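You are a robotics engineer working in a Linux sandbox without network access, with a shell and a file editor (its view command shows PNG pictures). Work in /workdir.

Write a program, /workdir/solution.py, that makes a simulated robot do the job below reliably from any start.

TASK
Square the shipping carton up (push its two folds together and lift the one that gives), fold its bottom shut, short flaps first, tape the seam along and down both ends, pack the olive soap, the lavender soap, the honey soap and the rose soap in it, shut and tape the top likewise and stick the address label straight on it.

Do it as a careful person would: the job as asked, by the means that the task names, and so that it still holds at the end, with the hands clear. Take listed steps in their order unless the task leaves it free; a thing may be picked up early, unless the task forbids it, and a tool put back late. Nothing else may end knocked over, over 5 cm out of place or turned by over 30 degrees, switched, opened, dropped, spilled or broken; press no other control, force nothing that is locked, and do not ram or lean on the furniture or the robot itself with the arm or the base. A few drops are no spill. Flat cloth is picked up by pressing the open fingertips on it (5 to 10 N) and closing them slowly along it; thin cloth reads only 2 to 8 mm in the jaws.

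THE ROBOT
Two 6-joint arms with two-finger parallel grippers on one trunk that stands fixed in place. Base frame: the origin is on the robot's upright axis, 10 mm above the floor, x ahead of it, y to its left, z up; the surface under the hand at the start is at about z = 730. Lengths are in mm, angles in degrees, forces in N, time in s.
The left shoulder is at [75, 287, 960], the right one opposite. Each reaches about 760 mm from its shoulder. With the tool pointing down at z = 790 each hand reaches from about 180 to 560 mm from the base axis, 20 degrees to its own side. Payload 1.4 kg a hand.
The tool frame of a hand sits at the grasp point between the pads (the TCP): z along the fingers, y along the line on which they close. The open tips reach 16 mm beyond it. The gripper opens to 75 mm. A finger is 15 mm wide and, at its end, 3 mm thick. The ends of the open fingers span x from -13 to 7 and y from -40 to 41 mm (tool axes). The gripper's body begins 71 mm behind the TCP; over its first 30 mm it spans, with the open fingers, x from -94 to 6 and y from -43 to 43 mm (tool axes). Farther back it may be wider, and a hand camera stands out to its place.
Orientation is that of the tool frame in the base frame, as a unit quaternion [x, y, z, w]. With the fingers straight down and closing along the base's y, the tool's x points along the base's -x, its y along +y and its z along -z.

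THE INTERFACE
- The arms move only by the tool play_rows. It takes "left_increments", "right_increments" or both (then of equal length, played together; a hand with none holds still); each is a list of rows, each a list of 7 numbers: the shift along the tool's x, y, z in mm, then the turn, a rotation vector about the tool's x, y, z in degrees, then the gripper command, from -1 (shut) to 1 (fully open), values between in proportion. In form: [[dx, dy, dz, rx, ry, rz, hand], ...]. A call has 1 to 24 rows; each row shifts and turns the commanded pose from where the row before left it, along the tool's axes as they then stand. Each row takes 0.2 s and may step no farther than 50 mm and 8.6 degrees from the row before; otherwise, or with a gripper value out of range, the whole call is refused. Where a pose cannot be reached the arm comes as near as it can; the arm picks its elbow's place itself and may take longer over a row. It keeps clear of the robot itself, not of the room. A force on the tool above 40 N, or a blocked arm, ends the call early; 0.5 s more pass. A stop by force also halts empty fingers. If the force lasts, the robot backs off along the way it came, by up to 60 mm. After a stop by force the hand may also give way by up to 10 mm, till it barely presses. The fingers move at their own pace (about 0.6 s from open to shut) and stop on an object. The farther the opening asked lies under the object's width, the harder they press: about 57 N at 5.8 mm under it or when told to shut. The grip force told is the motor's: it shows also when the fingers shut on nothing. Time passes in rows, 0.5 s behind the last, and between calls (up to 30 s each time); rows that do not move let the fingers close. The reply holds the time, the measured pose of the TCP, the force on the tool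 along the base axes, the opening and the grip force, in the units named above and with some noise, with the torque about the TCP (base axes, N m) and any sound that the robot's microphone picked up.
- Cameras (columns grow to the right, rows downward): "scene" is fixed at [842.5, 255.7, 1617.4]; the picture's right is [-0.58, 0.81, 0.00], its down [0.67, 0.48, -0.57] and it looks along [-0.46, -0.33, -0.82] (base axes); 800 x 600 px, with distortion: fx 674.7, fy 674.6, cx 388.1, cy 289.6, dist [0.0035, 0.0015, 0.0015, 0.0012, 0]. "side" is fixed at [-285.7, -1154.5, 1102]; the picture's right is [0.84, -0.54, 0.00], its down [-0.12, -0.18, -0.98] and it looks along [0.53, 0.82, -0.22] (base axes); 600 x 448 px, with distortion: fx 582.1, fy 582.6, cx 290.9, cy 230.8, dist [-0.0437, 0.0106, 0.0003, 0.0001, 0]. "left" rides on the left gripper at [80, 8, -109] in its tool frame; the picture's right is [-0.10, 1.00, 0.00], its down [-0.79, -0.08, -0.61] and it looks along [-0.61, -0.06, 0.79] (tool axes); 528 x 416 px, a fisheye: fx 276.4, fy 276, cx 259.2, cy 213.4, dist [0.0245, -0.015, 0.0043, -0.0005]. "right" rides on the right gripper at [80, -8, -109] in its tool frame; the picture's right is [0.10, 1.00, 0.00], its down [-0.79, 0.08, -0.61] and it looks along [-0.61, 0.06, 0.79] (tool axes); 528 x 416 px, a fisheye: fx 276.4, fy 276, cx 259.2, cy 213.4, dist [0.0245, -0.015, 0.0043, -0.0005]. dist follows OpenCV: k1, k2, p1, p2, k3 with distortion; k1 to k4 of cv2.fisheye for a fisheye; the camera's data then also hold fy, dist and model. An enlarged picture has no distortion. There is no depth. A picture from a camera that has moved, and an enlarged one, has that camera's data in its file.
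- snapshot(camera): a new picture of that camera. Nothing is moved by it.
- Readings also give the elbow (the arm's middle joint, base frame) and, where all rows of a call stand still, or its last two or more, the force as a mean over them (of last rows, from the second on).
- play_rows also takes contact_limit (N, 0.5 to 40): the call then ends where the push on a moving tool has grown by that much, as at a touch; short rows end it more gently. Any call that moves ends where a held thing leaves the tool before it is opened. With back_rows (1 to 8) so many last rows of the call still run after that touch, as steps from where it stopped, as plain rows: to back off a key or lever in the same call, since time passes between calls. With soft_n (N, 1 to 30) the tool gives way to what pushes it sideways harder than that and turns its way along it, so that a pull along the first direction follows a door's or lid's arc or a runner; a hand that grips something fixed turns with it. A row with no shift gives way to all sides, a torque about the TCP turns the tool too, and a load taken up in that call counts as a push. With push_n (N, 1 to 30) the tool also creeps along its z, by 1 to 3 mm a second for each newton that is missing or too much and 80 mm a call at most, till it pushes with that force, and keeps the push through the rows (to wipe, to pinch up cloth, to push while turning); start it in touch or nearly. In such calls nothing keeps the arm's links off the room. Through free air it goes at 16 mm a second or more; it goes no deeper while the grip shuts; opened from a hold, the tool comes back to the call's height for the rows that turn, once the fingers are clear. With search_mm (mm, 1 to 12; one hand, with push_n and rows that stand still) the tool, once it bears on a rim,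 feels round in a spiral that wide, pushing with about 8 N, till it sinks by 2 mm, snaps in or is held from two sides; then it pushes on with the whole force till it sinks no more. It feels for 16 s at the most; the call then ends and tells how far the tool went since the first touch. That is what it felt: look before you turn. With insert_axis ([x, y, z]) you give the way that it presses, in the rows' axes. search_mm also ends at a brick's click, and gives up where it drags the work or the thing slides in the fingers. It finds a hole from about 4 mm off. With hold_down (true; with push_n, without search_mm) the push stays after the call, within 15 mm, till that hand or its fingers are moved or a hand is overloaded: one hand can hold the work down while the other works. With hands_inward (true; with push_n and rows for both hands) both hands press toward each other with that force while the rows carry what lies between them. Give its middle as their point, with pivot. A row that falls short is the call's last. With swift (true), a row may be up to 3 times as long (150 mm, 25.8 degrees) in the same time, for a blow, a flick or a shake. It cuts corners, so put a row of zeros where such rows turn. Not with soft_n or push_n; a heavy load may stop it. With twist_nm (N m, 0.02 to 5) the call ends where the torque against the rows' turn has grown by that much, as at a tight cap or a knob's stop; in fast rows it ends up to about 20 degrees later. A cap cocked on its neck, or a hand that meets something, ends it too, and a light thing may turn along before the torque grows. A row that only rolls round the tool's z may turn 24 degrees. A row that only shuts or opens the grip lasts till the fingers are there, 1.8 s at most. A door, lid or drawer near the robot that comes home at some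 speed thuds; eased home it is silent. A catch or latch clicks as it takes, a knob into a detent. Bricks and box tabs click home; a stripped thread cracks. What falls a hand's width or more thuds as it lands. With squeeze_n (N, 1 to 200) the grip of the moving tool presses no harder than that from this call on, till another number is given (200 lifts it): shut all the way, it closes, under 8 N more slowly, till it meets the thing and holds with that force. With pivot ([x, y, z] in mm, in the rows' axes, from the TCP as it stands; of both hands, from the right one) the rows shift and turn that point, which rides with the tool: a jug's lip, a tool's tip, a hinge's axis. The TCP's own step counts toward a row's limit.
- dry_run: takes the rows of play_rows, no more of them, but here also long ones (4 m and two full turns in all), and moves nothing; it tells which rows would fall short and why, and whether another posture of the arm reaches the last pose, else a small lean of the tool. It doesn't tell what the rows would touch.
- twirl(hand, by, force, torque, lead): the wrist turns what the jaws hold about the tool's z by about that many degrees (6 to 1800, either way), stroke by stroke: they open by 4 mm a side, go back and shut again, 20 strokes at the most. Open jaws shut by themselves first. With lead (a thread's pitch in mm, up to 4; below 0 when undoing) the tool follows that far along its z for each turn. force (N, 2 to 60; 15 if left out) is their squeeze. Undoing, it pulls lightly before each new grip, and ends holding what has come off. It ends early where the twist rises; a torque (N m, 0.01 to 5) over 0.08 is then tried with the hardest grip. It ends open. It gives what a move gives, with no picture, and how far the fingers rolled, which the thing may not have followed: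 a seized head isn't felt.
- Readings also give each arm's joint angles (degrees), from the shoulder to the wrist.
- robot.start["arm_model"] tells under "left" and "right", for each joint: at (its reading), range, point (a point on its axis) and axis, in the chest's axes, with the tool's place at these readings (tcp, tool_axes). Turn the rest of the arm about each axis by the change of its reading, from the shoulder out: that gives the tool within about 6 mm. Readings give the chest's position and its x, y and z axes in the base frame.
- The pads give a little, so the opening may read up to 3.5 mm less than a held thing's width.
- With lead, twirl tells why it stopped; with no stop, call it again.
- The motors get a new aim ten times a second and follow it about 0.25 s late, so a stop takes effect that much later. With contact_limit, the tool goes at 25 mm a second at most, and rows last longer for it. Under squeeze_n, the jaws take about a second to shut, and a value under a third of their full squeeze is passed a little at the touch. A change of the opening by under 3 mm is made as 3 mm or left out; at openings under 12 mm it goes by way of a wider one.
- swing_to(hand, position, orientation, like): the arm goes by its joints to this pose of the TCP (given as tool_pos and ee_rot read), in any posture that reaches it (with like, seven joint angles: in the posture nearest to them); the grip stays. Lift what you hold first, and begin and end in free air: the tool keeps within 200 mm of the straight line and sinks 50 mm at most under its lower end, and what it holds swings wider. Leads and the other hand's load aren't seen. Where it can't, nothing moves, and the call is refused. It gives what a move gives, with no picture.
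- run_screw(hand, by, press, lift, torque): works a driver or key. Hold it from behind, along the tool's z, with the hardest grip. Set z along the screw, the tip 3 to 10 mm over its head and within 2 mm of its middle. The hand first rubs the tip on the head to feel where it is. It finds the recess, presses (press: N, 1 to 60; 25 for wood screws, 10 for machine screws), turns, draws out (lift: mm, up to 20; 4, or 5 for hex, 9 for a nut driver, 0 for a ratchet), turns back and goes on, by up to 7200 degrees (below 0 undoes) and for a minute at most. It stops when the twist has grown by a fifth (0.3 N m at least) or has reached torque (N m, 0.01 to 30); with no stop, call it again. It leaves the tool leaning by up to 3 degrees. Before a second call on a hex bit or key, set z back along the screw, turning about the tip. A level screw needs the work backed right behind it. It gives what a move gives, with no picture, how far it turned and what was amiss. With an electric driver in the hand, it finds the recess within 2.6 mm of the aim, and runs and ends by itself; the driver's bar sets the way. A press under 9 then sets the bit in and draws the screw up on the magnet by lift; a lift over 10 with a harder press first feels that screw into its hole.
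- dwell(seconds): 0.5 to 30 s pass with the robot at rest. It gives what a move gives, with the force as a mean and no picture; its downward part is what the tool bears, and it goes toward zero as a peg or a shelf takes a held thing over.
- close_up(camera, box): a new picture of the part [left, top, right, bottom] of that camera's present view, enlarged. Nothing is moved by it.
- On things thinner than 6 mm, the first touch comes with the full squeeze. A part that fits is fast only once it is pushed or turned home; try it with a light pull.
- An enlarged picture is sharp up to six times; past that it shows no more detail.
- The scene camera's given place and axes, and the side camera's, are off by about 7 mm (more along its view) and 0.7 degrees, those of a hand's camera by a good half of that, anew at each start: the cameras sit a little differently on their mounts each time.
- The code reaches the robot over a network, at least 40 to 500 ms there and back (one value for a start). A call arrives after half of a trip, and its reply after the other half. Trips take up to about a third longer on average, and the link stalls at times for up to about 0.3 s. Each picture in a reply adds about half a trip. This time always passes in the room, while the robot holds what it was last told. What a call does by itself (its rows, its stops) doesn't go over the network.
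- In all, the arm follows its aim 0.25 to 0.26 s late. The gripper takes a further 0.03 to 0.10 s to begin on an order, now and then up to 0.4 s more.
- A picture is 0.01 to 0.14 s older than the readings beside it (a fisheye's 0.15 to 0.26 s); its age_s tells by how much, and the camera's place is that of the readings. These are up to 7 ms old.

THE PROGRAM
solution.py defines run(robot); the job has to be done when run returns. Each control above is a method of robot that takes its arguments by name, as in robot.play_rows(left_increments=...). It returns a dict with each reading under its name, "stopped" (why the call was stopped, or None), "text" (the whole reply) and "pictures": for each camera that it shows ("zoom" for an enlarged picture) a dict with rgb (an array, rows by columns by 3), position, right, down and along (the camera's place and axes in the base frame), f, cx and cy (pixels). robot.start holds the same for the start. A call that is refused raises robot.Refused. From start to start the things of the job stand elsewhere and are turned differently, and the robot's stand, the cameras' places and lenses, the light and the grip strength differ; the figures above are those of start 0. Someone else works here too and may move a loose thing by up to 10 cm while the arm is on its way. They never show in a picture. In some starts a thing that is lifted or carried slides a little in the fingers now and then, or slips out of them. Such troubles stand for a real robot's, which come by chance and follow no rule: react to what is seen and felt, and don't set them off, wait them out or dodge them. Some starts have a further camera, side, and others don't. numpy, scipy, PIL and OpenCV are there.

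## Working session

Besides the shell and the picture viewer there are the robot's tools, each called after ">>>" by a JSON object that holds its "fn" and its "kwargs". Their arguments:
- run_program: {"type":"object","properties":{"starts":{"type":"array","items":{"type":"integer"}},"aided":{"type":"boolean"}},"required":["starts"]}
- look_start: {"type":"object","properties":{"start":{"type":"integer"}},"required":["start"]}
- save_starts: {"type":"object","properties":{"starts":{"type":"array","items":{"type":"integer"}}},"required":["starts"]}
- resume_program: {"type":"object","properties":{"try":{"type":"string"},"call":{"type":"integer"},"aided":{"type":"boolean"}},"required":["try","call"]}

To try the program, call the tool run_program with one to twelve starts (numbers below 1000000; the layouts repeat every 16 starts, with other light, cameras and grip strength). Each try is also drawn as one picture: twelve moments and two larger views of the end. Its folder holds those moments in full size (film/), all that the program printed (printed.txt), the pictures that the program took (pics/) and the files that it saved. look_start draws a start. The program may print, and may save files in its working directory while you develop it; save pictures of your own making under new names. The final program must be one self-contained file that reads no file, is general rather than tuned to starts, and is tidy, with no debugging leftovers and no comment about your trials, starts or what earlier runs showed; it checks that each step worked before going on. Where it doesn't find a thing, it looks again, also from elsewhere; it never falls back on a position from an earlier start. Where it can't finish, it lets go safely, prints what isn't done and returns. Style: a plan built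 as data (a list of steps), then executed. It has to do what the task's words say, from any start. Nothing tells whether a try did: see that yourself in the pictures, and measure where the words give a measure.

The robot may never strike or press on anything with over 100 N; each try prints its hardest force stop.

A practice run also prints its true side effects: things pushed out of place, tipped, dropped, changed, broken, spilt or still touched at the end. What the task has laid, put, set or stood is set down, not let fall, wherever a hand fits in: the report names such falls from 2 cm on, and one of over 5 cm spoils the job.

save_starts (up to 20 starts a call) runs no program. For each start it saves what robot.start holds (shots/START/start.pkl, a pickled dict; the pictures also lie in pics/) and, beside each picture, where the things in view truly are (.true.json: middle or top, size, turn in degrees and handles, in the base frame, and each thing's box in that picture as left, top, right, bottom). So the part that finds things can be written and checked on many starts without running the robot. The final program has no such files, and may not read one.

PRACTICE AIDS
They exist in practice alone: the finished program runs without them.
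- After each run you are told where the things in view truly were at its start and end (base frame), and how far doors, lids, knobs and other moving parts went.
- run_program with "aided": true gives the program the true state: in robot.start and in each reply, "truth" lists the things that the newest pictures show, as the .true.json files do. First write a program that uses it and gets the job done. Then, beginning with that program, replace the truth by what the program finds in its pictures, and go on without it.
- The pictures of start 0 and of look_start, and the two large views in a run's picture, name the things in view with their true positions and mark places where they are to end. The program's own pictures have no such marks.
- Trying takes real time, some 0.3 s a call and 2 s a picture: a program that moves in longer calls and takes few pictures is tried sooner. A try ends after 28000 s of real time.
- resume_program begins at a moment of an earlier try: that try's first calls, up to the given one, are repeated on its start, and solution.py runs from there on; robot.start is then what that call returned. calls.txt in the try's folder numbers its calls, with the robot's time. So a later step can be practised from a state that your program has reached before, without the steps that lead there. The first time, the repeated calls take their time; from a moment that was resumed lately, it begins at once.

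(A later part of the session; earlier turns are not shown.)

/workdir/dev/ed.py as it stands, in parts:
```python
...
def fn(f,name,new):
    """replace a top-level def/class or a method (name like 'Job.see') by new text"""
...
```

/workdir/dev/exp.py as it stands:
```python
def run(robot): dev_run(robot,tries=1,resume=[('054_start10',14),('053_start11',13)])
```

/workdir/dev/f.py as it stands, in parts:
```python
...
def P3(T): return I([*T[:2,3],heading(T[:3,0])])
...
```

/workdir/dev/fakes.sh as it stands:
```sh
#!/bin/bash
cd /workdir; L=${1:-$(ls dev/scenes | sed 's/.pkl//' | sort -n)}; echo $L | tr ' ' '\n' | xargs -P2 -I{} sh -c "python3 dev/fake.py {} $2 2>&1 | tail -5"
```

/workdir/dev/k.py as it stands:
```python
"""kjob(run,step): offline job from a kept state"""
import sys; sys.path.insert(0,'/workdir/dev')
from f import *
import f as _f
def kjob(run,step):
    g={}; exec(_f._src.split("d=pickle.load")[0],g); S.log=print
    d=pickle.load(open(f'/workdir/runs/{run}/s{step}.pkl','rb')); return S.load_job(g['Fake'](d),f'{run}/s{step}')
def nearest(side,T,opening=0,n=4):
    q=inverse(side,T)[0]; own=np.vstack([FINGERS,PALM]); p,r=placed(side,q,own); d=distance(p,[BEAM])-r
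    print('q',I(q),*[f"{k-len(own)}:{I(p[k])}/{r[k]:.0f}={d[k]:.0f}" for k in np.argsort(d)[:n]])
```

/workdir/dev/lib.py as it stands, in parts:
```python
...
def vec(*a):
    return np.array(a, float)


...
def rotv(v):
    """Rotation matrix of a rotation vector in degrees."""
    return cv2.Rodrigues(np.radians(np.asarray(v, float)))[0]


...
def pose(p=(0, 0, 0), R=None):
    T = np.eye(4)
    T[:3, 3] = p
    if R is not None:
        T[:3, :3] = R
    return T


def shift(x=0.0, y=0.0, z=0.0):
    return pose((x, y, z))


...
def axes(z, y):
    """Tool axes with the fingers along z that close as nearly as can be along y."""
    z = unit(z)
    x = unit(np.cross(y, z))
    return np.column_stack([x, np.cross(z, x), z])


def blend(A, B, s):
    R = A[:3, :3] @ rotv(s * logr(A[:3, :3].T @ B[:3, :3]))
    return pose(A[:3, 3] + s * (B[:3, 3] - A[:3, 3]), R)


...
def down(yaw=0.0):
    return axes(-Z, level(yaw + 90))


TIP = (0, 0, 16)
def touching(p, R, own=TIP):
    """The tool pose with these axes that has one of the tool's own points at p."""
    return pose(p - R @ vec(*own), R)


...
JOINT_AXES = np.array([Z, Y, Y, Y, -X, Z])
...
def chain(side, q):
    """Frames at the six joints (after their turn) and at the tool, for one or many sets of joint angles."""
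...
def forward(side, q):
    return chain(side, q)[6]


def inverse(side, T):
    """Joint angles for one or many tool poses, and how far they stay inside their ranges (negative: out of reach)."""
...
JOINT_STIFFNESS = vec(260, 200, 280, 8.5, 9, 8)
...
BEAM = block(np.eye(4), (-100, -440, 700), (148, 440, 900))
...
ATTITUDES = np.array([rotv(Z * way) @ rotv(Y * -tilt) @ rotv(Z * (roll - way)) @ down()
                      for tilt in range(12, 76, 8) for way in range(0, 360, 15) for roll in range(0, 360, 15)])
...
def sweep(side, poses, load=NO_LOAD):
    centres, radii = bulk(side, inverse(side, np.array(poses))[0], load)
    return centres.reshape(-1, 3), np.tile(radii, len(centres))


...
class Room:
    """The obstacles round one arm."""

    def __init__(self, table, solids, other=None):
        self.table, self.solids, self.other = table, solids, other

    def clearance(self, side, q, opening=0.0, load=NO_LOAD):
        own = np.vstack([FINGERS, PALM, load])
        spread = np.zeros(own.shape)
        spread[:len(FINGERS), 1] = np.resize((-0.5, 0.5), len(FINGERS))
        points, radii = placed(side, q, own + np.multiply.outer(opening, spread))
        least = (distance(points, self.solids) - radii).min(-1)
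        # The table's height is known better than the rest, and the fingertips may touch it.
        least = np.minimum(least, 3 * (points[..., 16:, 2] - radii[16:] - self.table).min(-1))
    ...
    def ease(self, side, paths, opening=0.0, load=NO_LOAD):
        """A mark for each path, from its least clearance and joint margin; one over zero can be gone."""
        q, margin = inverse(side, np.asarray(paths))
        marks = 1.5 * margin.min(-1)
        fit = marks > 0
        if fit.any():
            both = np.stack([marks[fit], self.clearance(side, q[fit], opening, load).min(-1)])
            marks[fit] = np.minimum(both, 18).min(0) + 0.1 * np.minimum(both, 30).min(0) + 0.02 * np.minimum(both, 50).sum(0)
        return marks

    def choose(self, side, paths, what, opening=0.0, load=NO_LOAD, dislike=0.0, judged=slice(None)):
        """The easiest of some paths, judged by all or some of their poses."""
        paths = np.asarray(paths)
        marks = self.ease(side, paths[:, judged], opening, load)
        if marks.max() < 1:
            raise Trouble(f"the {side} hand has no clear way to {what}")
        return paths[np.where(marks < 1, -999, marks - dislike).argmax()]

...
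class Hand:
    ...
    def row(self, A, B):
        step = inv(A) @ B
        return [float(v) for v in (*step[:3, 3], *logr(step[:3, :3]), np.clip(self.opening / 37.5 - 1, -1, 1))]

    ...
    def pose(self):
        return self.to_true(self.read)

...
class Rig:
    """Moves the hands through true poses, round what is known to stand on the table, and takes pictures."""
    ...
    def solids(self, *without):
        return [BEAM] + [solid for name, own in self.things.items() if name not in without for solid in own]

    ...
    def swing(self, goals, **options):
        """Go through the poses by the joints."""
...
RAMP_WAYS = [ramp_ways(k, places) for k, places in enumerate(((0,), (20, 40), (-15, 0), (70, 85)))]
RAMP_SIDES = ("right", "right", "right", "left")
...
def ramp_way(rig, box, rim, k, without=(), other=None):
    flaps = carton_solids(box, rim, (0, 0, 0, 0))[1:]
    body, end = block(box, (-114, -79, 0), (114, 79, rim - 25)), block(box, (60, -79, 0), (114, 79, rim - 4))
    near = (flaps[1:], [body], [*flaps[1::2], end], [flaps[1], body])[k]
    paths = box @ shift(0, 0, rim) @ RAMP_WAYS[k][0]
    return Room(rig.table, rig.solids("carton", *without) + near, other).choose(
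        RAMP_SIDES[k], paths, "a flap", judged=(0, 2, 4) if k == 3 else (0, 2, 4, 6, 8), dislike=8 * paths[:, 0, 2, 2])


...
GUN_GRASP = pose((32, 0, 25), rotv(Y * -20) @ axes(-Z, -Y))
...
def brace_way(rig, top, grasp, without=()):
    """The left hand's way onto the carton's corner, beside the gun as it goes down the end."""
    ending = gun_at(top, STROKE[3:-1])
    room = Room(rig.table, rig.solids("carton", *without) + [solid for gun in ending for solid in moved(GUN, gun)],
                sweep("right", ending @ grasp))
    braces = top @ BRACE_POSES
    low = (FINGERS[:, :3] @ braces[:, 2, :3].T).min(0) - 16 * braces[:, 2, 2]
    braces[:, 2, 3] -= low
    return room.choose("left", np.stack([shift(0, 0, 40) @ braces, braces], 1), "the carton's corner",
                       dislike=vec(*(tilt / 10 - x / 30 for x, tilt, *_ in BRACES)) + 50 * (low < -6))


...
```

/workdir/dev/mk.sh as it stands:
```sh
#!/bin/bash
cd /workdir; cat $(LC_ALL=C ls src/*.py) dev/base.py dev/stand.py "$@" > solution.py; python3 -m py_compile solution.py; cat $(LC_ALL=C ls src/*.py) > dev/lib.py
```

```bash
cd /workdir && cat src/eb_square.py src/h_turn.py
```

```text
# ---------------------------------------------------------------- squaring the carton up

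FLAT_BODY = lattice((-111, -121, 0), (261, 121, 10))
TUBE_BODY = lattice((-114, -121, 0), (114, 121, 158))
BOX_BODY = lattice((-114, -79, 0), (114, 79, 170))
ON_TOP = fingertips(Z, 25)
LIFT = ((2, 2), (10, 2), (10, 10), (16, 12), (8, 20), (4, 35), (2, 50), (2, 70), (2, 90), (2, 97))  # push, wall's angle
TUBE_HALF, BOX_HALF = 121, 85  # half the lying carton's depth, with its bottom open and shut


def leaning(out, tilt, across, stops):
    """Ways along some points of a fingertip that closes across a fold, the hand leaning away from the carton."""
    return np.array([[touching(vec(*p), rotv(X * pitch) @ axes(-out * sn(tilt) - Z * cs(tilt), way * out), (0, way * across, 16))
                      for p in stops] for pitch in (0, -8, 8) for way in (1, -1)])


HOLD_WAYS = leaning(-X, 28, 3, [(-124, 0, 60), (-124, 0, 14), (-124, 0, 0), (-118, 0, 1)])
LIFT_WAYS = leaning(X, 20, 39, [(270, 0, 60), (270, 0, 14), (270, 0, 0), (267, 0, 9)]
                    + [(102 + 150 * cs(a), 0, 4 + 150 * sn(a)) for _, a in LIFT] + [(165, 0, 150), (230, 0, 150)])
BEND_WAYS = leaning(X, 30, -3, [(114 + 150 * cs(a), 0, 150 * sn(a) - 18) for a in (30, 45, 60, 75)]
                    + [(110 + 128 * cs(a) + 4 * sn(a), 0, 4 + 128 * sn(a) - 4 * cs(a)) for a in (90, 105, 120, 138)])
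PIN_WAYS = np.concatenate([np.array([shift(x, -125, 39), shift(x, -107, 14), shift(x, -107, 4)]) @ fingertips(Z, 9)[:, None]
                           for x in (-35, 0, 25)])
LEANING_DISLIKE = np.repeat([0, 3, 3], 2)


def tipped(angle, back, half=TUBE_HALF):
    """The lying carton on its way up onto its far end, drawn back so that it comes to stand short of where it lay."""
    return shift(0, -(half + 79 + back) * step(angle, 20, 90), 0) @ turn(X, -angle, (0, half, 0))


def stand_ways(half):
    """Ways to hook the upper long flap, pinch it and bring it up; where each leaves the carton; how much it is disliked."""
    stops = [(0, 65, 0, 36), (0, 65, 12, -12), (10, 65, 20, -12), (13, 65, 13, -12), (17, 65, 5, -12), (20, 65, 0, -12)]
    stops += [(a, 90 - a, 0, -12) for a in range(30, 91, 10)] + [(90, 0, 0, 36)]  # carton's angle, hand's tilt, the edge in its axes
    for pitch, way, place, back in product(range(-45, 46, 9), (1, -1), (0, -25, 25), (0, 35, 70)):
        path = np.array([touching(apply(tipped(a, back, half), (place, -half, 156)),
                                  axes(Y * sn(tilt) - Z * cs(tilt), way * Y) @ rotv(Y * pitch), (-8, -way * across, deep))
                         for a, tilt, across, deep in stops])
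        standing = block(shift(0, -back, 0), (-114, -79, 0), (114, 79, 2 * half))
        if (distance(apply(path[-2], PALM[:, :3]), [standing]) - PALM[:, 3]).min() > 10:
            yield path, shift(0, -back, 0), abs(pitch) / 7 + abs(place) / 8 + back / 35


STAND_WAYS = {half: [np.array(part) for part in zip(*stand_ways(half))] for half in (TUBE_HALF, BOX_HALF)}


def stand_way(job, lying, half, without=()):
    ways, ends, dislike = STAND_WAYS[half]
    overhang = -job.scene.inland(carried(lying @ ends, BOX_BODY)).min(1)
    side, k = job.either_hand(lying @ ways[:, (0, 1, 5, 9, 12, 13)], "the upper flap", 45,
                              dislike + 30 * step(overhang, -10, 40), without)
    return side, lying @ ways[k], lying @ ends[k]


def dragged(start, end, share):
    """The flat carton on its way from one pose to another, turning about its middle."""
    return blend(start @ shift(75), end @ shift(75), share) @ shift(-75)


def drag_way(rig, side, start, end, places):
    """The easiest way for a fingertip that presses on the flat carton while it goes from one pose to another."""
    presses = np.concatenate([shift(x, y, 8 + min(5, (x + 110) / 30)) @ ON_TOP[::5] for x, y in product(places, (0, -35, 35))])
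    stops = [shift(0, 0, 45) @ start] + [dragged(start, end, s) for s in np.linspace(0, 1, 5)] + [shift(0, 0, 45) @ end]
    return Room(rig.table, rig.solids("carton")).choose(side, stops @ presses[:, None], "the flat carton", judged=(1, 3, 5),
                                                        dislike=30 * presses[:, 2, 2] - np.abs(presses[:, 0, 3] - 75) / 40)


def drag_ways(rig, start, site):
    """Both hands' ways as far toward the site as they can go; else one hand's, which brings the carton nearer to the other."""
    for share in (1.06, 0.6, 0.3):
        with suppress(Trouble):
            return {side: drag_way(rig, side, start, dragged(start, site, share), places)
                    for side, places in zip(SIDES, ((-60, -10), (210, 160)))}
    side = min(SIDES, key=lambda side: from_base(side, start @ shift(75)))
    nearer = pose(70 * unit((400, -50, rig.table) - apply(start, (75, 0, 0)))) @ start
    return {side: drag_way(rig, side, start, nearer, (75,))}


def drag_flat(job):
    """Slide the flat carton, under the fingertips, to where it is to be squared up."""
    rig, site = job.rig, job.sites["square"]
    for allowed in np.linspace(1, 1.6, 7):
        gap, angle = apart(job.lying, site)
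        if job.shear > 20 or gap < 15 * allowed and angle < 5 * allowed:
            return
        paths = drag_ways(rig, job.lying, site)
        job.approach(paths, 0)
        rig.move({side: path[1] for side, path in paths.items()}, speed=50)
        for part in (1, slice(2, -1)):
            rig.move({side: path[part] for side, path in paths.items()}, speed=60, spin=20,
                     push={side: (-6 * Z, TIP) for side in paths})
        rig.ease_off(*paths)
        rig.move({side: path[-1] for side, path in paths.items()})
        side, path = paths.popitem()
        job.note_tube(path[-2] @ inv(path[1]) @ job.lying, 2)
        job.see_carton()
    raise Trouble("the flat carton does not follow the fingers")


def open_tube(job):
    """Push the two folds together and lift the one that gives."""
    rig, lying = job.rig, job.lying
    if job.shear > 25:
        return
    room, along = Room(rig.table, rig.solids("carton")), lying[:3, 0]
    hold = room.choose("left", lying @ HOLD_WAYS, "the fold", dislike=LEANING_DISLIKE)
    lift = room.choose("right", lying @ LIFT_WAYS, "the fold", 75, dislike=LEANING_DISLIKE)
    job.approach({"left": hold, "right": lift}, {"left": 0, "right": 75})
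    rig.move({"left": hold[1], "right": lift[1]}, speed=80)
    hold = shift(0, 0, rig.feel_table("left", hold[2])) @ hold
    rig.move({"left": hold[3]}, speed=20)
    lift = shift(0, 0, rig.feel_table("right", lift[2]) + (0, 1.5, -1.5)[job.attempt % 3]) @ lift
    rig.move({"right": lift[3]}, speed=20)

    def press(T, force):
        rig.move({"left": hold[3], "right": T}, speed=50,
                 push={"left": (0.7 * force * along - 6 * Z, TIP), "right": (-force * along, TIP)})

    for T, (force, _) in zip(lift[4:], LIFT):
        press(T, force)
    rig.move({"left": hold[3], "right": lift[-2:]}, speed=60)
    rig.move({"left": hold[1::-1]})
    job.note_tube(lying, 48)
    job.see_carton(["left"])
    check(job.shear > 25, "the fold has not given")


def pin_way(rig, lying, bend, without=()):
    swept = [solid for shear in (45, 90, 135) for solid in tube_solids(lying, shear)[1:]]
    return Room(rig.table, rig.solids("carton", *without) + swept, sweep("right", bend)).choose(
        "left", lying @ PIN_WAYS, "the lower flap", dislike=15 * PIN_WAYS[:, 0, 2, 2], judged=(0, 2))


def overbend(job):
    """Lean the walls well past upright, the carton pinned by a flap, so that they spring back square."""
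    rig, lying = job.rig, job.lying
    if job.shear > 80:
        return
    bend = Room(rig.table, rig.solids("carton")).choose("right", lying @ BEND_WAYS, "the wall")
    bend = bend[int(np.clip((job.shear - 30) // 15, 0, 3)):]
    pin = pin_way(rig, lying, bend)
    job.approach({"left": pin, "right": pose(25 * lying[:3, 0]) @ bend}, 0)
    rig.move({"left": pin[1:]}, speed=50)
    rig.move({"left": pin[2]}, push={"left": (-9 * Z, TIP)})
    rig.move({"right": bend[:-4]}, speed=70)
    forces = [lying[:3, :3] @ vec(-sn(a), 0, cs(a)) * 3 for a in (90, 105, 120, 138)]
    rig.move({"right": bend[-4:]}, speed=70, push={"right": (forces, TIP)})
    rig.rest(2.0)
    DEV(job, 'bent', SIDES)
    rig.move({"right": [*bend[-2:-5:-1], shift(0, 0, 60) @ bend[-5]]}, speed=100)
    rig.move({"left": pin[::-1]}, speed=100)
    job.note_tube(lying, 85)
    job.free("right")
    job.see_carton(["left"])
    check(job.shear > 76, "the carton does not stay square")


def lift_flap(job, lying, half):
    """Stand the lying carton up by its upper flap; tells where it should then be."""
    rig = job.rig
    side, path, box = stand_way(job, lying, half)
    job.approach({side: path}, 45)
    rig.move({side: path[1:3]}, speed=60)
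    for T, opening in zip(path[3:], (30, 15, 0)):
        rig[side].opening = opening
        rig.move({side: T}, speed=60, squeeze_n=200)
    DEV(job, 'pinched', [side])
    check(rig[side].width > 1, "the flap is not in the fingers")
    rig.move({side: path[6:-1]}, speed=100)
    rig.grip({side: 30})
    rig.move({side: path[-1]})
    return box


def stand_up(job):
    """Stand the squared carton on its top flaps."""
    if job.box is None:
        job.box, job.rim = lift_flap(job, job.lying, TUBE_HALF), RIM_BOTTOM_UP
        job.see_carton()


# ---------------------------------------------------------------- turning the carton over

END_TIPS = {side: pose(114 * out) @ fingertips(out, 8) for side, out in zip(SIDES, (-X, X))}
AXLE = vec(0, -50, 108)  # held here between two fingertips, the carton swings round by its own weight
ROLL = np.array([shift(0, y, 108 * cs(a) + 129 * sn(a) + clear) @ turn(X, -a) @ pose(-AXLE) for a, y, clear in
                 ((0, -50, 0), (25, -58, 5), (50, -68, 14), (63, -31, 8), (76, 5, 5), (90, 40, 2))])
ROLL_STOPS = np.array([pose(apply(T, AXLE), rotv(X * a)) for T, a in zip(ROLL, (22, 0, -22, -22, -22, -22))])
ROLLED = shift(0, 17, 0)
ROLL_ROOM = carried(ROLL, BOX_BODY[::2]).reshape(-1, 3)


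def clasp_ways(rig, boxes, stops, without=()):
    """Ways for two fingertips that take the carton by its ends and lead the line between them through some poses."""
    rooms = [Room(rig.table, rig.solids("carton", *without) + [block(box, (-98, -79, 0), (98, 79, 171))])
             for box in (boxes[0], *boxes, boxes[-1])]
    paths = {}
    for side, out in zip(SIDES, (-X, X)):
        ways = np.array([stops[0] @ pose(24 * out), *stops, stops[-1] @ pose(24 * out)]) @ END_TIPS[side][:, None]
        keep = inverse(side, ways)[1].min(1) > 1
        marks = np.min([room.ease(side, ways[keep, k:k + 1]) for k, room in enumerate(rooms)], axis=0)
        check(marks.max(initial=0) > 6, f"no clear way leads the {side} hand to the carton's end")
        paths[side] = ways[keep][(np.where(marks > 6, marks, -99) - 15 * END_TIPS[side][keep, :3, 2] @ out).argmax()]
    return paths


def clasp(job, boxes, stops):
    rig, paths = job.rig, clasp_ways(job.rig, boxes, stops)
    along = np.array([stops[0], *stops, stops[-1]])[:, :3, 0]
    job.approach(paths, 0)
    for part, force, speed in ((1, 0, 40), (1, 9, 20), (slice(2, -1), 9, 60), (-2, 0, 40), (-1, 0, 80)):
        pushes = {side: (s * force * along[part], TIP) for side, s in zip(SIDES, (1, -1))}
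        poses = {side: path[part].copy() for side, path in paths.items()}
        for side in SIDES:
            poses[side][..., :3, 3] += pushes[side][0] / 3
        rig.move(poses, speed=speed, spin=30, push=pushes)
        if speed == 60: DEV(job, 'clasp', SIDES, stops[-1][:3, 3], 550)


def shove_way(box, target):
    boxes = np.array([blend(box, target, s) for s in (0, 0.5, 1)])
    return boxes, boxes @ pose(AXLE)


def rehearse_turn(job, box, without=()):
    check(distance(apply(box, ROLL_ROOM), job.rig.solids("carton", *without)).min() > 10, "there is no room to roll the carton")
    clasp_ways(job.rig, box @ ROLL, box @ ROLL_STOPS, without)
    stand_way(job, box @ ROLLED, BOX_HALF, without)


def shove_box(job):
    """Slide the carton to where it can be turned over, unless it stands there."""
    for _ in range(3):
        with suppress(Trouble):
            return rehearse_turn(job, job.box)
        clasp(job, *shove_way(job.box, job.sites["turn"]))
        job.box = job.sites["turn"]
        job.see_carton()
    raise Trouble("the carton does not follow the hands")


def see_stance(job):
    """Tell by the tape on its end which way up the carton is."""
    job.see_carton()
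    for side, out in (("right", 1), ("left", -1))[::1 - 2 * (job.attempt % 2)]:
        with suppress(Trouble):
            points = apply(job.box, [(114 * out, y, z) for y in (-50, 50) for z in (25, 145)])
            view = job.watch([side], points, 35, 300, toward=out * job.box[:3, 0])
            shares = {rim: taped_share(view, job.box @ bottom @ end_face(90 - 90 * out), (12, 20, 28)) for rim, bottom in
                      ((RIM_BOTTOM_UP, shift(0, 0, 171)), (RIM_SIDE, shift(0, 85, 79) @ turn(X, -90)), (RIM_UPRIGHT, turn(X, 180)))}
            record(job, 'stance', [view])
            if max(shares.values()) > 0.6:
                job.rim = max(shares, key=lambda rim: (shares[rim], rim == job.rim))
                return job.note_box(flaps=[90 * (job.rim == RIM_BOTTOM_UP)] * 4)
    raise Trouble("it is not to be seen which way up the carton is")


def roll_box(job):
    """Roll the carton onto its side, its opening toward the robot."""
    if job.rim != RIM_BOTTOM_UP:
        return
    shove_box(job)
    clasp(job, job.box @ ROLL, job.box @ ROLL_STOPS)
    job.box, job.rim, job.shear = job.box @ ROLLED, RIM_SIDE, 90
    see_stance(job)
    check(job.rim != RIM_BOTTOM_UP, "the carton has not rolled")


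def right_box(job):
    """Stand the carton on its shut bottom."""
    if job.rim == RIM_SIDE:
        job.box, job.rim = lift_flap(job, job.box, BOX_HALF), RIM_UPRIGHT
        see_stance(job)
    check(job.rim == RIM_UPRIGHT, "the carton has not come upright")
```

```bash
cd /workdir && python3 - <<'E'
import sys; sys.path.insert(0,'dev')
from ed import *
fn('a_kin','lean','''def leaned(side, q, loads):
    """The joint angles to ask for so that the soft joints rest at q while the tool exerts forces at points of its own."""
    frames = chain(side, q)
    turning = np.einsum("j...ab,jb->j...a", frames[:6, ..., :3, :3], JOINT_AXES)
    torque = sum((np.cross(turning, frames[6, ..., :3, :] @ (*at, 1) - frames[:6, ..., :3, 3]) * force).sum(-1) for force, at in loads)
    return q + np.degrees(np.moveaxis(torque, 0, -1) / 1000 / JOINT_STIFFNESS)


def lean(side, T, loads):
    q = leaned(side, inverse(side, T)[0], loads)
    q[4] = np.clip(q[4], -89, 89)
    return forward(side, q)
''')
E
cat dev/ed.py dev/f.py dev/fake.py; git status 2>/dev/null | head -3
```

```text
def sub(f,a,b):
    f='/workdir/'+f; s=open(f).read(); assert s.count(a)==1,(f,a,s.count(a)); open(f,'w').write(s.replace(a,b))
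def fn(f,name,new):
    """replace a top-level def/class or a method (name like 'Job.see') by new text"""
    import ast
    f='/workdir/'+f; s=open(f).read(); L=s.split('\n'); body=ast.parse(s).body
    for part in name.split('.'): node=[n for n in body if getattr(n,'name',0)==part][0]; body=node.body
    a=min([node.lineno]+[d.lineno for d in node.decorator_list])-1; b=node.end_lineno
    if not new:
        while a and not L[a-1]: a-=1
    L[a:b]=new.strip('\n').split('\n') if new else []; open(f,'w').write('\n'.join(L))
"""job(layout) = offline job on a cached scene"""
import os,sys,pickle,time; os.environ['OFFLINE']='1'; sys.path.insert(0,'/workdir'); sys.path.insert(0,'/workdir/dev')
_src=open('/workdir/dev/fake.py').read()
def mkjob(n,last=1):
    g={}; a=sys.argv; sys.argv=['',str(n),str(last)]; exec(_src.rsplit('print(f',1)[0],g); sys.argv=a; return g['job']
from solution import *
import solution as S

def why(rig,side,P,opening=0,load=NO_LOAD,more={}):
    q,m=inverse(side,np.reshape(P,(-1,4,4))); print('  q',[I(a) for a in q[[0,-1]]],'margin',I(m))
    R={**{n:Room(0,s) for n,s in {**rig.things,'beam':[BEAM],**more}.items()},'table':Room(rig.table,[]),'arm':Room(0,[],rig.room(side).other)}
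    print('  ',{n:I(c) for n,r in R.items() if (c:=r.clearance(side,q,opening,load)).min()<20})
def P3(T): return I([*T[:2,3],heading(T[:3,0])])
def fails(rig,f,*a,show=True):
    try: f(*a); return 'ok'
    except Trouble as e:
        G={f.f_code.co_name:dict(f.f_locals) for f,l in traceback.walk_tb(e.__traceback__)}
        if 'choose' not in G: return [k for k in G if k not in('<lambda>','check')][-1]+(str(G['berth_pose']['k'])+':'+I([G['berth_pose']['marks'].max()]) if 'berth_pose' in G else '')
        c=G['choose']
        if show: why(rig,c['side'],c['paths'][c['marks'].argmax()],c['opening'],more={'room':c['self'].solids})
        return f"{c['side'][0]}{c['marks'].max():.0f}n{c['paths'].shape[1]}"
def plot(job,pts=None,path='/workdir/dev/m.png'):
    im=np.full((350,560,3),255,np.uint8); px=lambda c:(((850,600)-c[:,:2])/2.3)[:,::-1].astype(np.int32)
    for x in range(100,900,100): cv2.polylines(im,[px(np.array([[x,-900],[x,900]]))],0,(225,225,225) if x!=400 else (170,170,170))
    for y in range(-700,600,100): cv2.polylines(im,[px(np.array([[0,y],[900,y]]))],0,(225,225,225) if y else (170,170,170))
    for n,sol in {**job.rig.things,'walls':moved([block(HERE,(0,0,0),(840,-1390,1))],job.scene.corner),'b':[BEAM]}.items():
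        for s in sol: cv2.polylines(im,[cv2.convexHull(px(corners(s)))],True,(0,160,0) if n in SOAP_HUES else (0,0,0))
        if n in SOAP_HUES: cv2.putText(im,n[0],tuple(int(a) for a in px(corners(s)).mean(0)),0,.4,(0,0,0))
    for p in ([] if pts is None else px(pts)): cv2.circle(im,tuple(int(a) for a in p),2,(0,0,255),-1)
    return im
"""offline dry run of the whole PLAN on cached scenes: perfect tracking, no pictures. usage: fake.py layout [first last]"""
import os,sys,pickle,time; os.environ['OFFLINE']='1'; os.environ['OMP_NUM_THREADS']=os.environ['OPENBLAS_NUM_THREADS']='1'; os.chdir('/tmp'); sys.path.insert(0,'/workdir')
import solution as S, numpy as np
class Fake:
    class Refused(Exception): pass
    def __init__(s,d):
        s.T={h:d['hands'][h]['aim'].copy() for h in S.SIDES}; s.w={h:d['hands'][h]['width'] for h in S.SIDES}; s.t=0; s.start=s.r()
    def r(s):
        o=dict(stopped=None,text='time_s',pictures={},time_s=s.t)
        for h in S.SIDES:
            o.update({h+'_joint angles':S.joints_told(h,S.inverse(h,s.T[h])[0]),h+'_tool_pos':s.T[h][:3,3].copy(),h+'_wrist_force':[0,0,0],h+'_moment':[0,0,0],h+'_gripper_width':s.w[h]})
        return o
    def play_rows(s,**k):
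        for h in S.SIDES:
            for r in k.get(h+'_increments',[]):
                assert np.linalg.norm(r[:3])<=50 and np.linalg.norm(r[3:6])<=8.6
                s.T[h]=s.T[h]@S.pose(r[:3],S.rotv(r[3:6])); s.w[h]=round((r[6]+1)*37.5,1); n=len(k[h+'_increments'])
        s.t+=.2*n+.8; return s.r()
    def dwell(s,seconds): s.t+=seconds+.3; return s.r()
real=S.check
S.check=lambda f,m:real(f or not m.startswith(('no ','there is no','the right hand cannot')),m)
S.Job.look=lambda *a,**k:None; S.Scene.find=lambda *a:True; S.Scene.layers=lambda *a:None; S.fit_tube=lambda v,l,a,b:(a,b,1,0); S.fit_box=lambda v,l,b,r,a,s,w:(b,a,s,1,0)
S.log_carton=S.see_held_gun=S.log_roller=lambda *a:None; S.taped_share=lambda *a:1; S.Rig.feel_table=lambda *a:0
exec(open('/workdir/dev/fake_more.py').read())
out=[]; S.log=lambda *a:out.append(' '.join(map(str,a)).strip()) if str(a[0]).strip().startswith(tuple(os.environ.get('SHOW','site').split(','))) else None
d=pickle.load(open(f'/workdir/dev/scenes/{sys.argv[1]}.pkl','rb')); f=Fake(d); job=S.Job(S.Spy(f)); rig=job.rig; rig.table=d['table']; S.ZERO_ERRORS.update(d['zero'])
for h in S.SIDES: rig[h].mount=d['hands'][h]['mount']
for n,P in d['places'].items(): job.scene.note(n,P,S.WALLS if n=='walls' else None)
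job.scene.corner=d['places']['walls']; job.note_tube(job.scene['carton'],2); t0=time.time()
for k,(what,do,*args) in list(enumerate(S.PLAN))[1:int(sys.argv[2]) if sys.argv[2:] else 99]:
    try: do(job,*args)
    except S.Trouble as e:
        import traceback; job.F={f.f_code.co_name:dict(f.f_locals) for f,_ in traceback.walk_tb(e.__traceback__)}; out.append(f'FAIL #{k} {what}: {e} @'+'>'.join(x.name for x in traceback.extract_tb(e.__traceback__)[1:])); break
print(f'L{sys.argv[1]} robot {f.t:.0f}s cpu {time.time()-t0:.0f}s','|'.join(out).replace(' the carton ',' ').replace('site ','').replace('dislike ',''))Traceback (most recent call last):
  File "<stdin>", line 3, in <module>
  File "/workdir/dev/ed.py", line 6, in fn
    f='/workdir/'+f; s=open(f).read(); L=s.split('\n'); body=ast.parse(s).body
                       ~~~~^^^
FileNotFoundError: [Errno 2] No such file or directory: '/workdir/a_kin'
```

```bash
cd /workdir && cat > dev/ed.py <<'E'
import os
def _p(f): return '/workdir/'+f if os.path.exists('/workdir/'+f) else f'/workdir/src/{f}.py'
def sub(f,a,b):
    f=_p(f); s=open(f).read(); assert s.count(a)==1,(f,a,s.count(a)); open(f,'w').write(s.replace(a,b))
def fn(f,name,new):
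    """replace a top-level def/class or a method (name like 'Job.see') by new text"""
    import ast
    f=_p(f); s=open(f).read(); L=s.split('\n'); body=ast.parse(s).body
    for part in name.split('.'): node=[n for n in body if getattr(n,'name',0)==part][0]; body=node.body
    a=min([node.lineno]+[d.lineno for d in node.decorator_list])-1; b=node.end_lineno
    if not new:
        while a and not L[a-1]: a-=1
    L[a:b]=new.strip('\n').split('\n') if new else []; open(f,'w').write('\n'.join(L))
E
cp -r src old/src_057 2>/dev/null
python3 - <<'E'
import sys; sys.path.insert(0,'dev')
from ed import *
fn('a_kin','lean','''def leaned(side, q, loads):
    """The joint angles to ask for so that the soft joints rest at q while the tool exerts forces at points of its own."""
    frames = chain(side, q)
    turning = np.einsum("j...ab,jb->j...a", frames[:6, ..., :3, :3], JOINT_AXES)
    torque = sum((np.cross(turning, frames[6, ..., :3, :] @ (*at, 1) - frames[:6, ..., :3, 3]) * force).sum(-1) for force, at in loads)
    return q + np.degrees(np.moveaxis(torque, 0, -1) / 1000 / JOINT_STIFFNESS)


def lean(side, T, loads):
    q = leaned(side, inverse(side, T)[0], loads)
    q[4] = np.clip(q[4], -89, 89)
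    return forward(side, q)
''')
sub('ab_room','''    """The obstacles round one arm."""

    def __init__(self, table, solids, other=None):
        self.table, self.solids, self.other = table, solids, other
''','''    """The obstacles round one arm, and the force that its fingertips are to exert among them."""

    def __init__(self, table, solids, other=None, push=None):
        self.table, self.solids, self.other, self.push = table, solids, other, push
''')
sub('ab_room','''            both = np.stack([marks[fit], self.clearance(side, q[fit], opening, load).min(-1)])
''','''            both = np.stack([marks[fit], self.clearance(side, q[fit], opening, load).min(-1)])
            if self.push is not None:  # The robot keeps the pose that is asked for off itself, not the one that results.
                asked = leaned(side, q[fit], [(self.push, TIP)])
                both[1] = np.minimum(both[1], Room(0, [BEAM]).clearance(side, asked).min(-1) - 15)
''')
sub('f_flaps','''    return Room(rig.table, rig.solids("carton", *without) + near, other).choose(
        RAMP_SIDES[k], paths, "a flap", judged=(0, 2, 4) if k == 3 else (0, 2, 4, 6, 8), dislike=8 * paths[:, 0, 2, 2])
''','''    judged = [0, 2, 4] if k == 3 else [0, 2, 4, 6, 8]
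    room = Room(rig.table, rig.solids("carton", *without) + near, other, RAMP_WAYS[k][1][judged] @ box[:3, :3].T)
    return room.choose(RAMP_SIDES[k], paths, "a flap", judged=judged, dislike=8 * paths[:, 0, 2, 2])
''')
sub('eb_square','''+ swept, sweep("right", bend)).choose(''','''+ swept, sweep("right", bend), -9 * Z).choose(''')
sub('eb_square','''    return Room(rig.table, rig.solids("carton")).choose(side, stops @ presses[:, None], "the flat carton", judged=(1, 3, 5),
                                                        dislike=30 * presses[:, 2, 2] - np.abs(presses[:, 0, 3] - 75) / 40)
''','''    return Room(rig.table, rig.solids("carton"), push=-6 * Z).choose(
        side, stops @ presses[:, None], "the flat carton", judged=(1, 3, 5), dislike=30 * presses[:, 2, 2] - np.abs(presses[:, 0, 3] - 75) / 40)
''')
sub('g_tape','''                sweep("right", ending @ grasp))''','''                sweep("right", ending @ grasp), -20 * Z)''')
E
dev/mk.sh dev/exp.py; cd dev; python3 - <<'E'
from k import *
job=kjob('055_start11',23); rig=job.rig
print(P3(job.box),job.flaps)
p=ramp_way(rig,job.box,job.rim,3); F=RAMP_WAYS[3][1]@job.box[:3,:3].T
for T,f in zip(p,F): nearest('left',lean('left',T,[(f,TIP)]),n=2)
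top=job.box@shift(0,0,job.rim+4)
T=top @ touching(vec(-80, 0, 0), rotv(Y * -40) @ axes(-Z, Y)); nearest('left',T); nearest('left',lean('left',T,[(-22*Z,TIP)]))
T=brace_way(rig,top,GUN_GRASP)[1]; nearest('left',T); nearest('left',lean('left',T,[(-20*Z,TIP)]))
E
```

```text
447,-164,-51 [np.float64(64.0), np.float64(2.875), 56, np.float64(-1.8125)]
q -52,28,117,-14,-22,12 0:98,251,1040/40=100 -1:278,31,849/22=108
q -50,28,117,-15,-24,13 0:100,252,1040/40=100 -13:269,-44,895/0=121
q -47,29,117,-19,-28,13 0:103,254,1039/40=99 8:265,34,1024/38=132
q -44,31,117,-25,-33,10 0:108,254,1037/40=97 8:281,45,1010/38=135
q -41,35,117,-33,-38,6 0:114,253,1034/40=94 8:296,56,989/38=135
q -39,39,117,-39,-42,2 0:120,252,1030/40=90 8:306,63,967/38=134
q -38,42,117,-39,-42,2 0:123,251,1027/40=87 8:309,65,951/38=131
q -40,39,117,-32,-38,10 0:119,250,1030/40=90 8:301,58,963/38=128
q -42,38,117,-27,-34,17 0:116,250,1031/40=91 8:293,50,972/38=124
q -50,35,97,8,-1,1 0:106,245,1034/40=94 -1:300,18,880/22=130 -4:310,7,895/9=153 -5:319,-5,908/9=162
q -50,38,99,27,-1,1 -1:256,71,878/22=86 0:109,242,1031/40=91 -4:268,56,886/9=111 -5:281,41,891/9=124
q -33,47,84,6,-38,3 0:132,253,1021/40=81 1:187,217,1083/40=147 2:238,183,1140/55=201 -1:401,50,854/22=231
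q -33,50,85,22,-27,5 0:135,251,1018/40=78 1:192,214,1075/40=141 -1:360,91,837/22=190 2:246,178,1129/55=195
```

```bash
cd /workdir && time dev/fakes.sh
```

```text
L1 robot 981s cpu 40s shut 440,-160 -52 d 1|turn 440,-165 -86 d 1|pack 425,-40 -130 d 3|square 425,-160 -88 d 7
L0 robot 865s cpu 80s shut 440,-160 -52 d 1|turn 425,-190 -86 d 2|pack 380,-140 -146 d 2|square 410,-80 -80 d 125 0.2
L2 robot 888s cpu 39s shut 460,-140 -52 d 2|turn 455,-140 -86 d 1|pack 440,-20 -130 d 3|square 455,-100 -88 d 2
L4 robot 723s cpu 56s shut 440,-160 -52 d 1|turn 440,-165 -86 d 1|pack 365,-140 -146 d 2|square 395,-80 -80 d 19|FAIL #23 fold the long top flaps: the left hand has no clear way to a flap @fold_long>__init__>ramp_way>choose
L3 robot 909s cpu 66s shut 440,-160 -52 d 1|turn 395,-190 -78 d 2|pack 365,-140 -146 d 3|square 380,-240 -104 d 22
L6 robot 911s cpu 35s shut 450,-160 -52 d 1|turn 455,-165 -78 d 1|pack 440,20 -122 d 5|square 425,-180 -96 d 2
L5 robot 1002s cpu 46s shut 420,-220 -61 d 6|turn 410,-215 -86 d 1|pack 425,-60 -130 d 5|square 410,-140 -104 d 16
L7 robot 868s cpu 40s shut 440,-160 -52 d 1|turn 440,-165 -86 d 1|pack 395,-60 -138 d 3|square 410,-80 -88 d 5
L8 robot 882s cpu 67s shut 440,-160 -52 d 1|turn 395,-165 -78 d 2|pack 380,-120 -138 d 2|square 395,-220 -104 d 24 2
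L9 robot 879s cpu 44s shut 470,-120 -52 d 2|turn 470,-90 -78 d 2|pack 470,-40 -130 d 2|square 455,40 -104 d 2
L10 robot 862s cpu 49s shut 440,-160 -52 d 1|turn 425,-165 -78 d 1|pack 350,-140 -146 d 3|square 395,-160 -96 d 11
L11 robot 829s cpu 39s shut 440,-160 -52 d 1|turn 440,-165 -78 d 1|pack 425,-100 -138 d 3|square 410,-160 -104 d 5
L12 robot 881s cpu 42s shut 470,-120 -55 d 10|turn 470,-115 -86 d 1|pack 470,0 -122 d 5|square 485,-80 -88 d 5
L14 robot 898s cpu 42s shut 430,-100 -55 d 3|turn 425,-90 -78 d 1|pack 380,-120 -146 d 2|square 395,-120 -96 d 19
L13 robot 902s cpu 89s shut 430,-180 -55 d 2|turn 395,-215 -78 d 2|pack 365,-140 -146 d 4|square 410,-40 -96 d 128 0.5
L15 robot 893s cpu 85s shut 430,-160 -55 d 1|turn 410,-165 -78 d 1|pack 365,-80 -146 d 3|square 380,-80 -104 d 19
real	7m59.356s
user	13m21.155s
sys	1m6.595s
```

```bash
cd /workdir && cat dev/exp_dry.py; head -c 2500 runs/056*/log.txt
```

```text
def run(robot):
    job=JOB[0]=load_job(robot,'055_start11/s23'); rig=job.rig
    wedge = wedge_way(rig, job.box, job.rim); job.approach({"right": wedge}, 0)
    rig.move({"right": wedge[1]}, speed=60, push={"right": (-6 * Z, (-50, 0, -18))})
    near=Ramp(job,3); h=rig['left']; log(h.joints,rig['right'].joints)
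    def dry():
        P=[h.aim]+[h.to_read(lean('left',T,[(F,TIP)])) for T,F in zip(near.path[:5],near.forces)]
        log([I(inverse('left',T)[0]) for T in P]); log(robot.dry_run(left_increments=[h.row(A,B) for A,B in zip(P,P[1:])])['text'])
    dry(); DEV(job,'a',SIDES,size=700); rig.robot.save(job.look('left').rgb,'l'); rig.robot.save(job.look('right').rgb,'r')
    rig.move({"right": wedge[0]}); rig.move({"right": shift(0, -120, 0) @ wedge[0]}); dry()
```

```bash
cd /workdir && cat > dev/exp_dry.py <<'E'
def run(robot):
    rig=Rig(robot); rng=np.random.default_rng(1); h=rig['left']; out=[]
    rig.swing({'right':forward('right',vec(-40,-20,110,65,0,0))})
    rig.swing({'left':pose((430,60,900),down(-30))})
    A=ATTITUDES; n=0; t0=time.time()
    while n<450 and time.time()-t0<500:
        T=pose((420,rng.uniform(-200,250),rng.choice([rng.uniform(740,780),rng.uniform(780,940)])),A[rng.integers(len(A))])
        P=np.array([shift(-8*k)@T for k in range(45)]); q,m=inverse('left',P); c=Room(0,[BEAM]).clearance('left',q)
        k=np.flatnonzero(c<60)
        if not len(k) or c[0]<45: continue
        a=k[0]; b=min(a+23,45); e=np.flatnonzero(c<-15)
        if not len(e): continue
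        b=min(b,e[0]+1)
        if m[a:b].min()<3: continue
        mid=np.array([blend(h.aim,P[a],s) for s in np.linspace(0,1,15)]); q2,m2=inverse('left',mid)
        if m2.min()<3 or Room(0,[BEAM]).clearance('left',q2).min()<40: continue
        W=[h.aim,*P[a:b]]; t=robot.dry_run(left_increments=[h.row(X_,Y_) for X_,Y_ in zip(W,W[1:])])['text']; out.append((P[a:b],t)); n+=1
    pickle.dump(out,open('dry.pkl','wb'))
E
dev/mk.sh dev/exp_dry.py
```

```text
(no output)
```

>>> {"fn": "run_program", "kwargs": {"starts": [11], "aided": true}}

```text
start 11: the program ran to its end; ended at 77 s after 452 calls; force stops 0; side effects: none; picture: runs/058_start11/film.png
truly, at the start (base frame, mm): shipping carton middle [442.0, -265.0, 733.0], turned -53.0 degrees; olive soap middle [426.0, -40.0, 748.0], turned 149.0 degrees; shipping carton inside top [411.0, -289.0, 810.0], turned -53.0 degrees; lavender soap middle [389.0, 200.0, 748.0], turned -176.0 degrees; honey soap middle [569.0, 176.0, 748.0], turned 146.0 degrees; rose soap middle [340.0, 56.0, 748.0], turned -107.0 degrees; address label middle [612.0, 9.0, 806.0], turned -130.0 degrees; shipping carton left bottom flap middle [357.0, -285.0, 740.0], turned to 0.0 degrees (shut 90.0, open 0.0); shipping carton left wall middle [421.0, -237.0, 740.0], turned to 2.0 degrees (shut 90.0, open 0.0); shipping carton front bottom flap middle [375.0, -315.0, 733.0], turned to 0.0 degrees (shut 90.0, open 0.0); shipping carton left top flap middle [485.0, -189.0, 740.0], turned to 0.0 degrees (shut 90.0, open 0.0); shipping carton front top flap middle [509.0, -214.0, 733.0], turned to 0.0 degrees (shut 90.0, open 0.0); shipping carton back bottom flap middle [466.0, -435.0, 742.0], turned to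 0.0 degrees (shut 90.0, open 0.0); shipping carton back wall middle [533.0, -384.0, 742.0], turned to 178.0 degrees (shut 90.0, open 0.0); shipping carton back top flap middle [600.0, -334.0, 742.0], turned to 0.0 degrees (shut 90.0, open 0.0); shipping carton right bottom flap middle [490.0, -461.0, 736.0], turned to -0.0 degrees (shut 90.0, open 0.0)
truly, at the end (base frame, mm): shipping carton middle [442.0, -265.0, 733.0], turned -53.0 degrees; olive soap middle [426.0, -40.0, 748.0], turned 149.0 degrees; shipping carton inside top [411.0, -289.0, 810.0], turned -53.0 degrees; lavender soap middle [389.0, 200.0, 748.0], turned -176.0 degrees; honey soap middle [569.0, 176.0, 748.0], turned 146.0 degrees; rose soap middle [340.0, 56.0, 748.0], turned -107.0 degrees; address label middle [612.0, 9.0, 806.0], turned -130.0 degrees; label feeder middle [641.0, -15.0, 769.0], turned -130.0 degrees; shipping carton left top flap middle [485.0, -189.0, 740.0], turned to 0.0 degrees (shut 90.0, open 0.0); shipping carton front top flap middle [509.0, -214.0, 733.0], turned to 0.0 degrees (shut 90.0, open 0.0); shipping carton left wall middle [421.0, -237.0, 740.0], turned to 2.0 degrees (shut 90.0, open 0.0); shipping carton front bottom flap middle [375.0, -315.0, 733.0], turned to 0.0 degrees (shut 90.0, open 0.0); red tape gun middle [386.0, -627.0, 760.0], turned 10.0 degrees; shipping carton left bottom flap middle [357.0, -285.0, 740.0], turned to 0.0 degrees (shut 90.0, open 0.0); shipping carton back bottom flap middle [466.0, -435.0, 742.0], turned to 0.0 degrees (shut 90.0, open 0.0); shipping carton right bottom flap middle [490.0, -461.0, 736.0], turned to -0.0 degrees (shut 90.0, open 0.0)
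truly, parts that move: shipping carton left bottom flap turns from 90 (shut) to 0 (open) degrees: 0 at the start, 0 to 0 on the way, 0 at the end; shipping carton left wall turns from 90 (shut) to 0 (open) degrees: 2 at the start, 2 to 2 on the way, 2 at the end; shipping carton front bottom flap turns from 90 (shut) to 0 (open) degrees: 0 at the start, 0 to 0 on the way, 0 at the end; shipping carton left top flap turns from 90 (shut) to 0 (open) degrees: 0 at the start, 0 to 0 on the way, 0 at the end; shipping carton front top flap turns from 90 (shut) to 0 (open) degrees: 0 at the start, 0 to 0 on the way, 0 at the end; shipping carton back bottom flap turns from 90 (shut) to 0 (open) degrees: 0 at the start, 0 to 0 on the way, 0 at the end; shipping carton back wall turns from 90 (shut) to 0 (open) degrees: 178 at the start, 178 to 178 on the way, 178 at the end; shipping carton back top flap turns from 90 (shut) to 0 (open) degrees: 0 at the start, 0 to 0 on the way, 0 at the end
```

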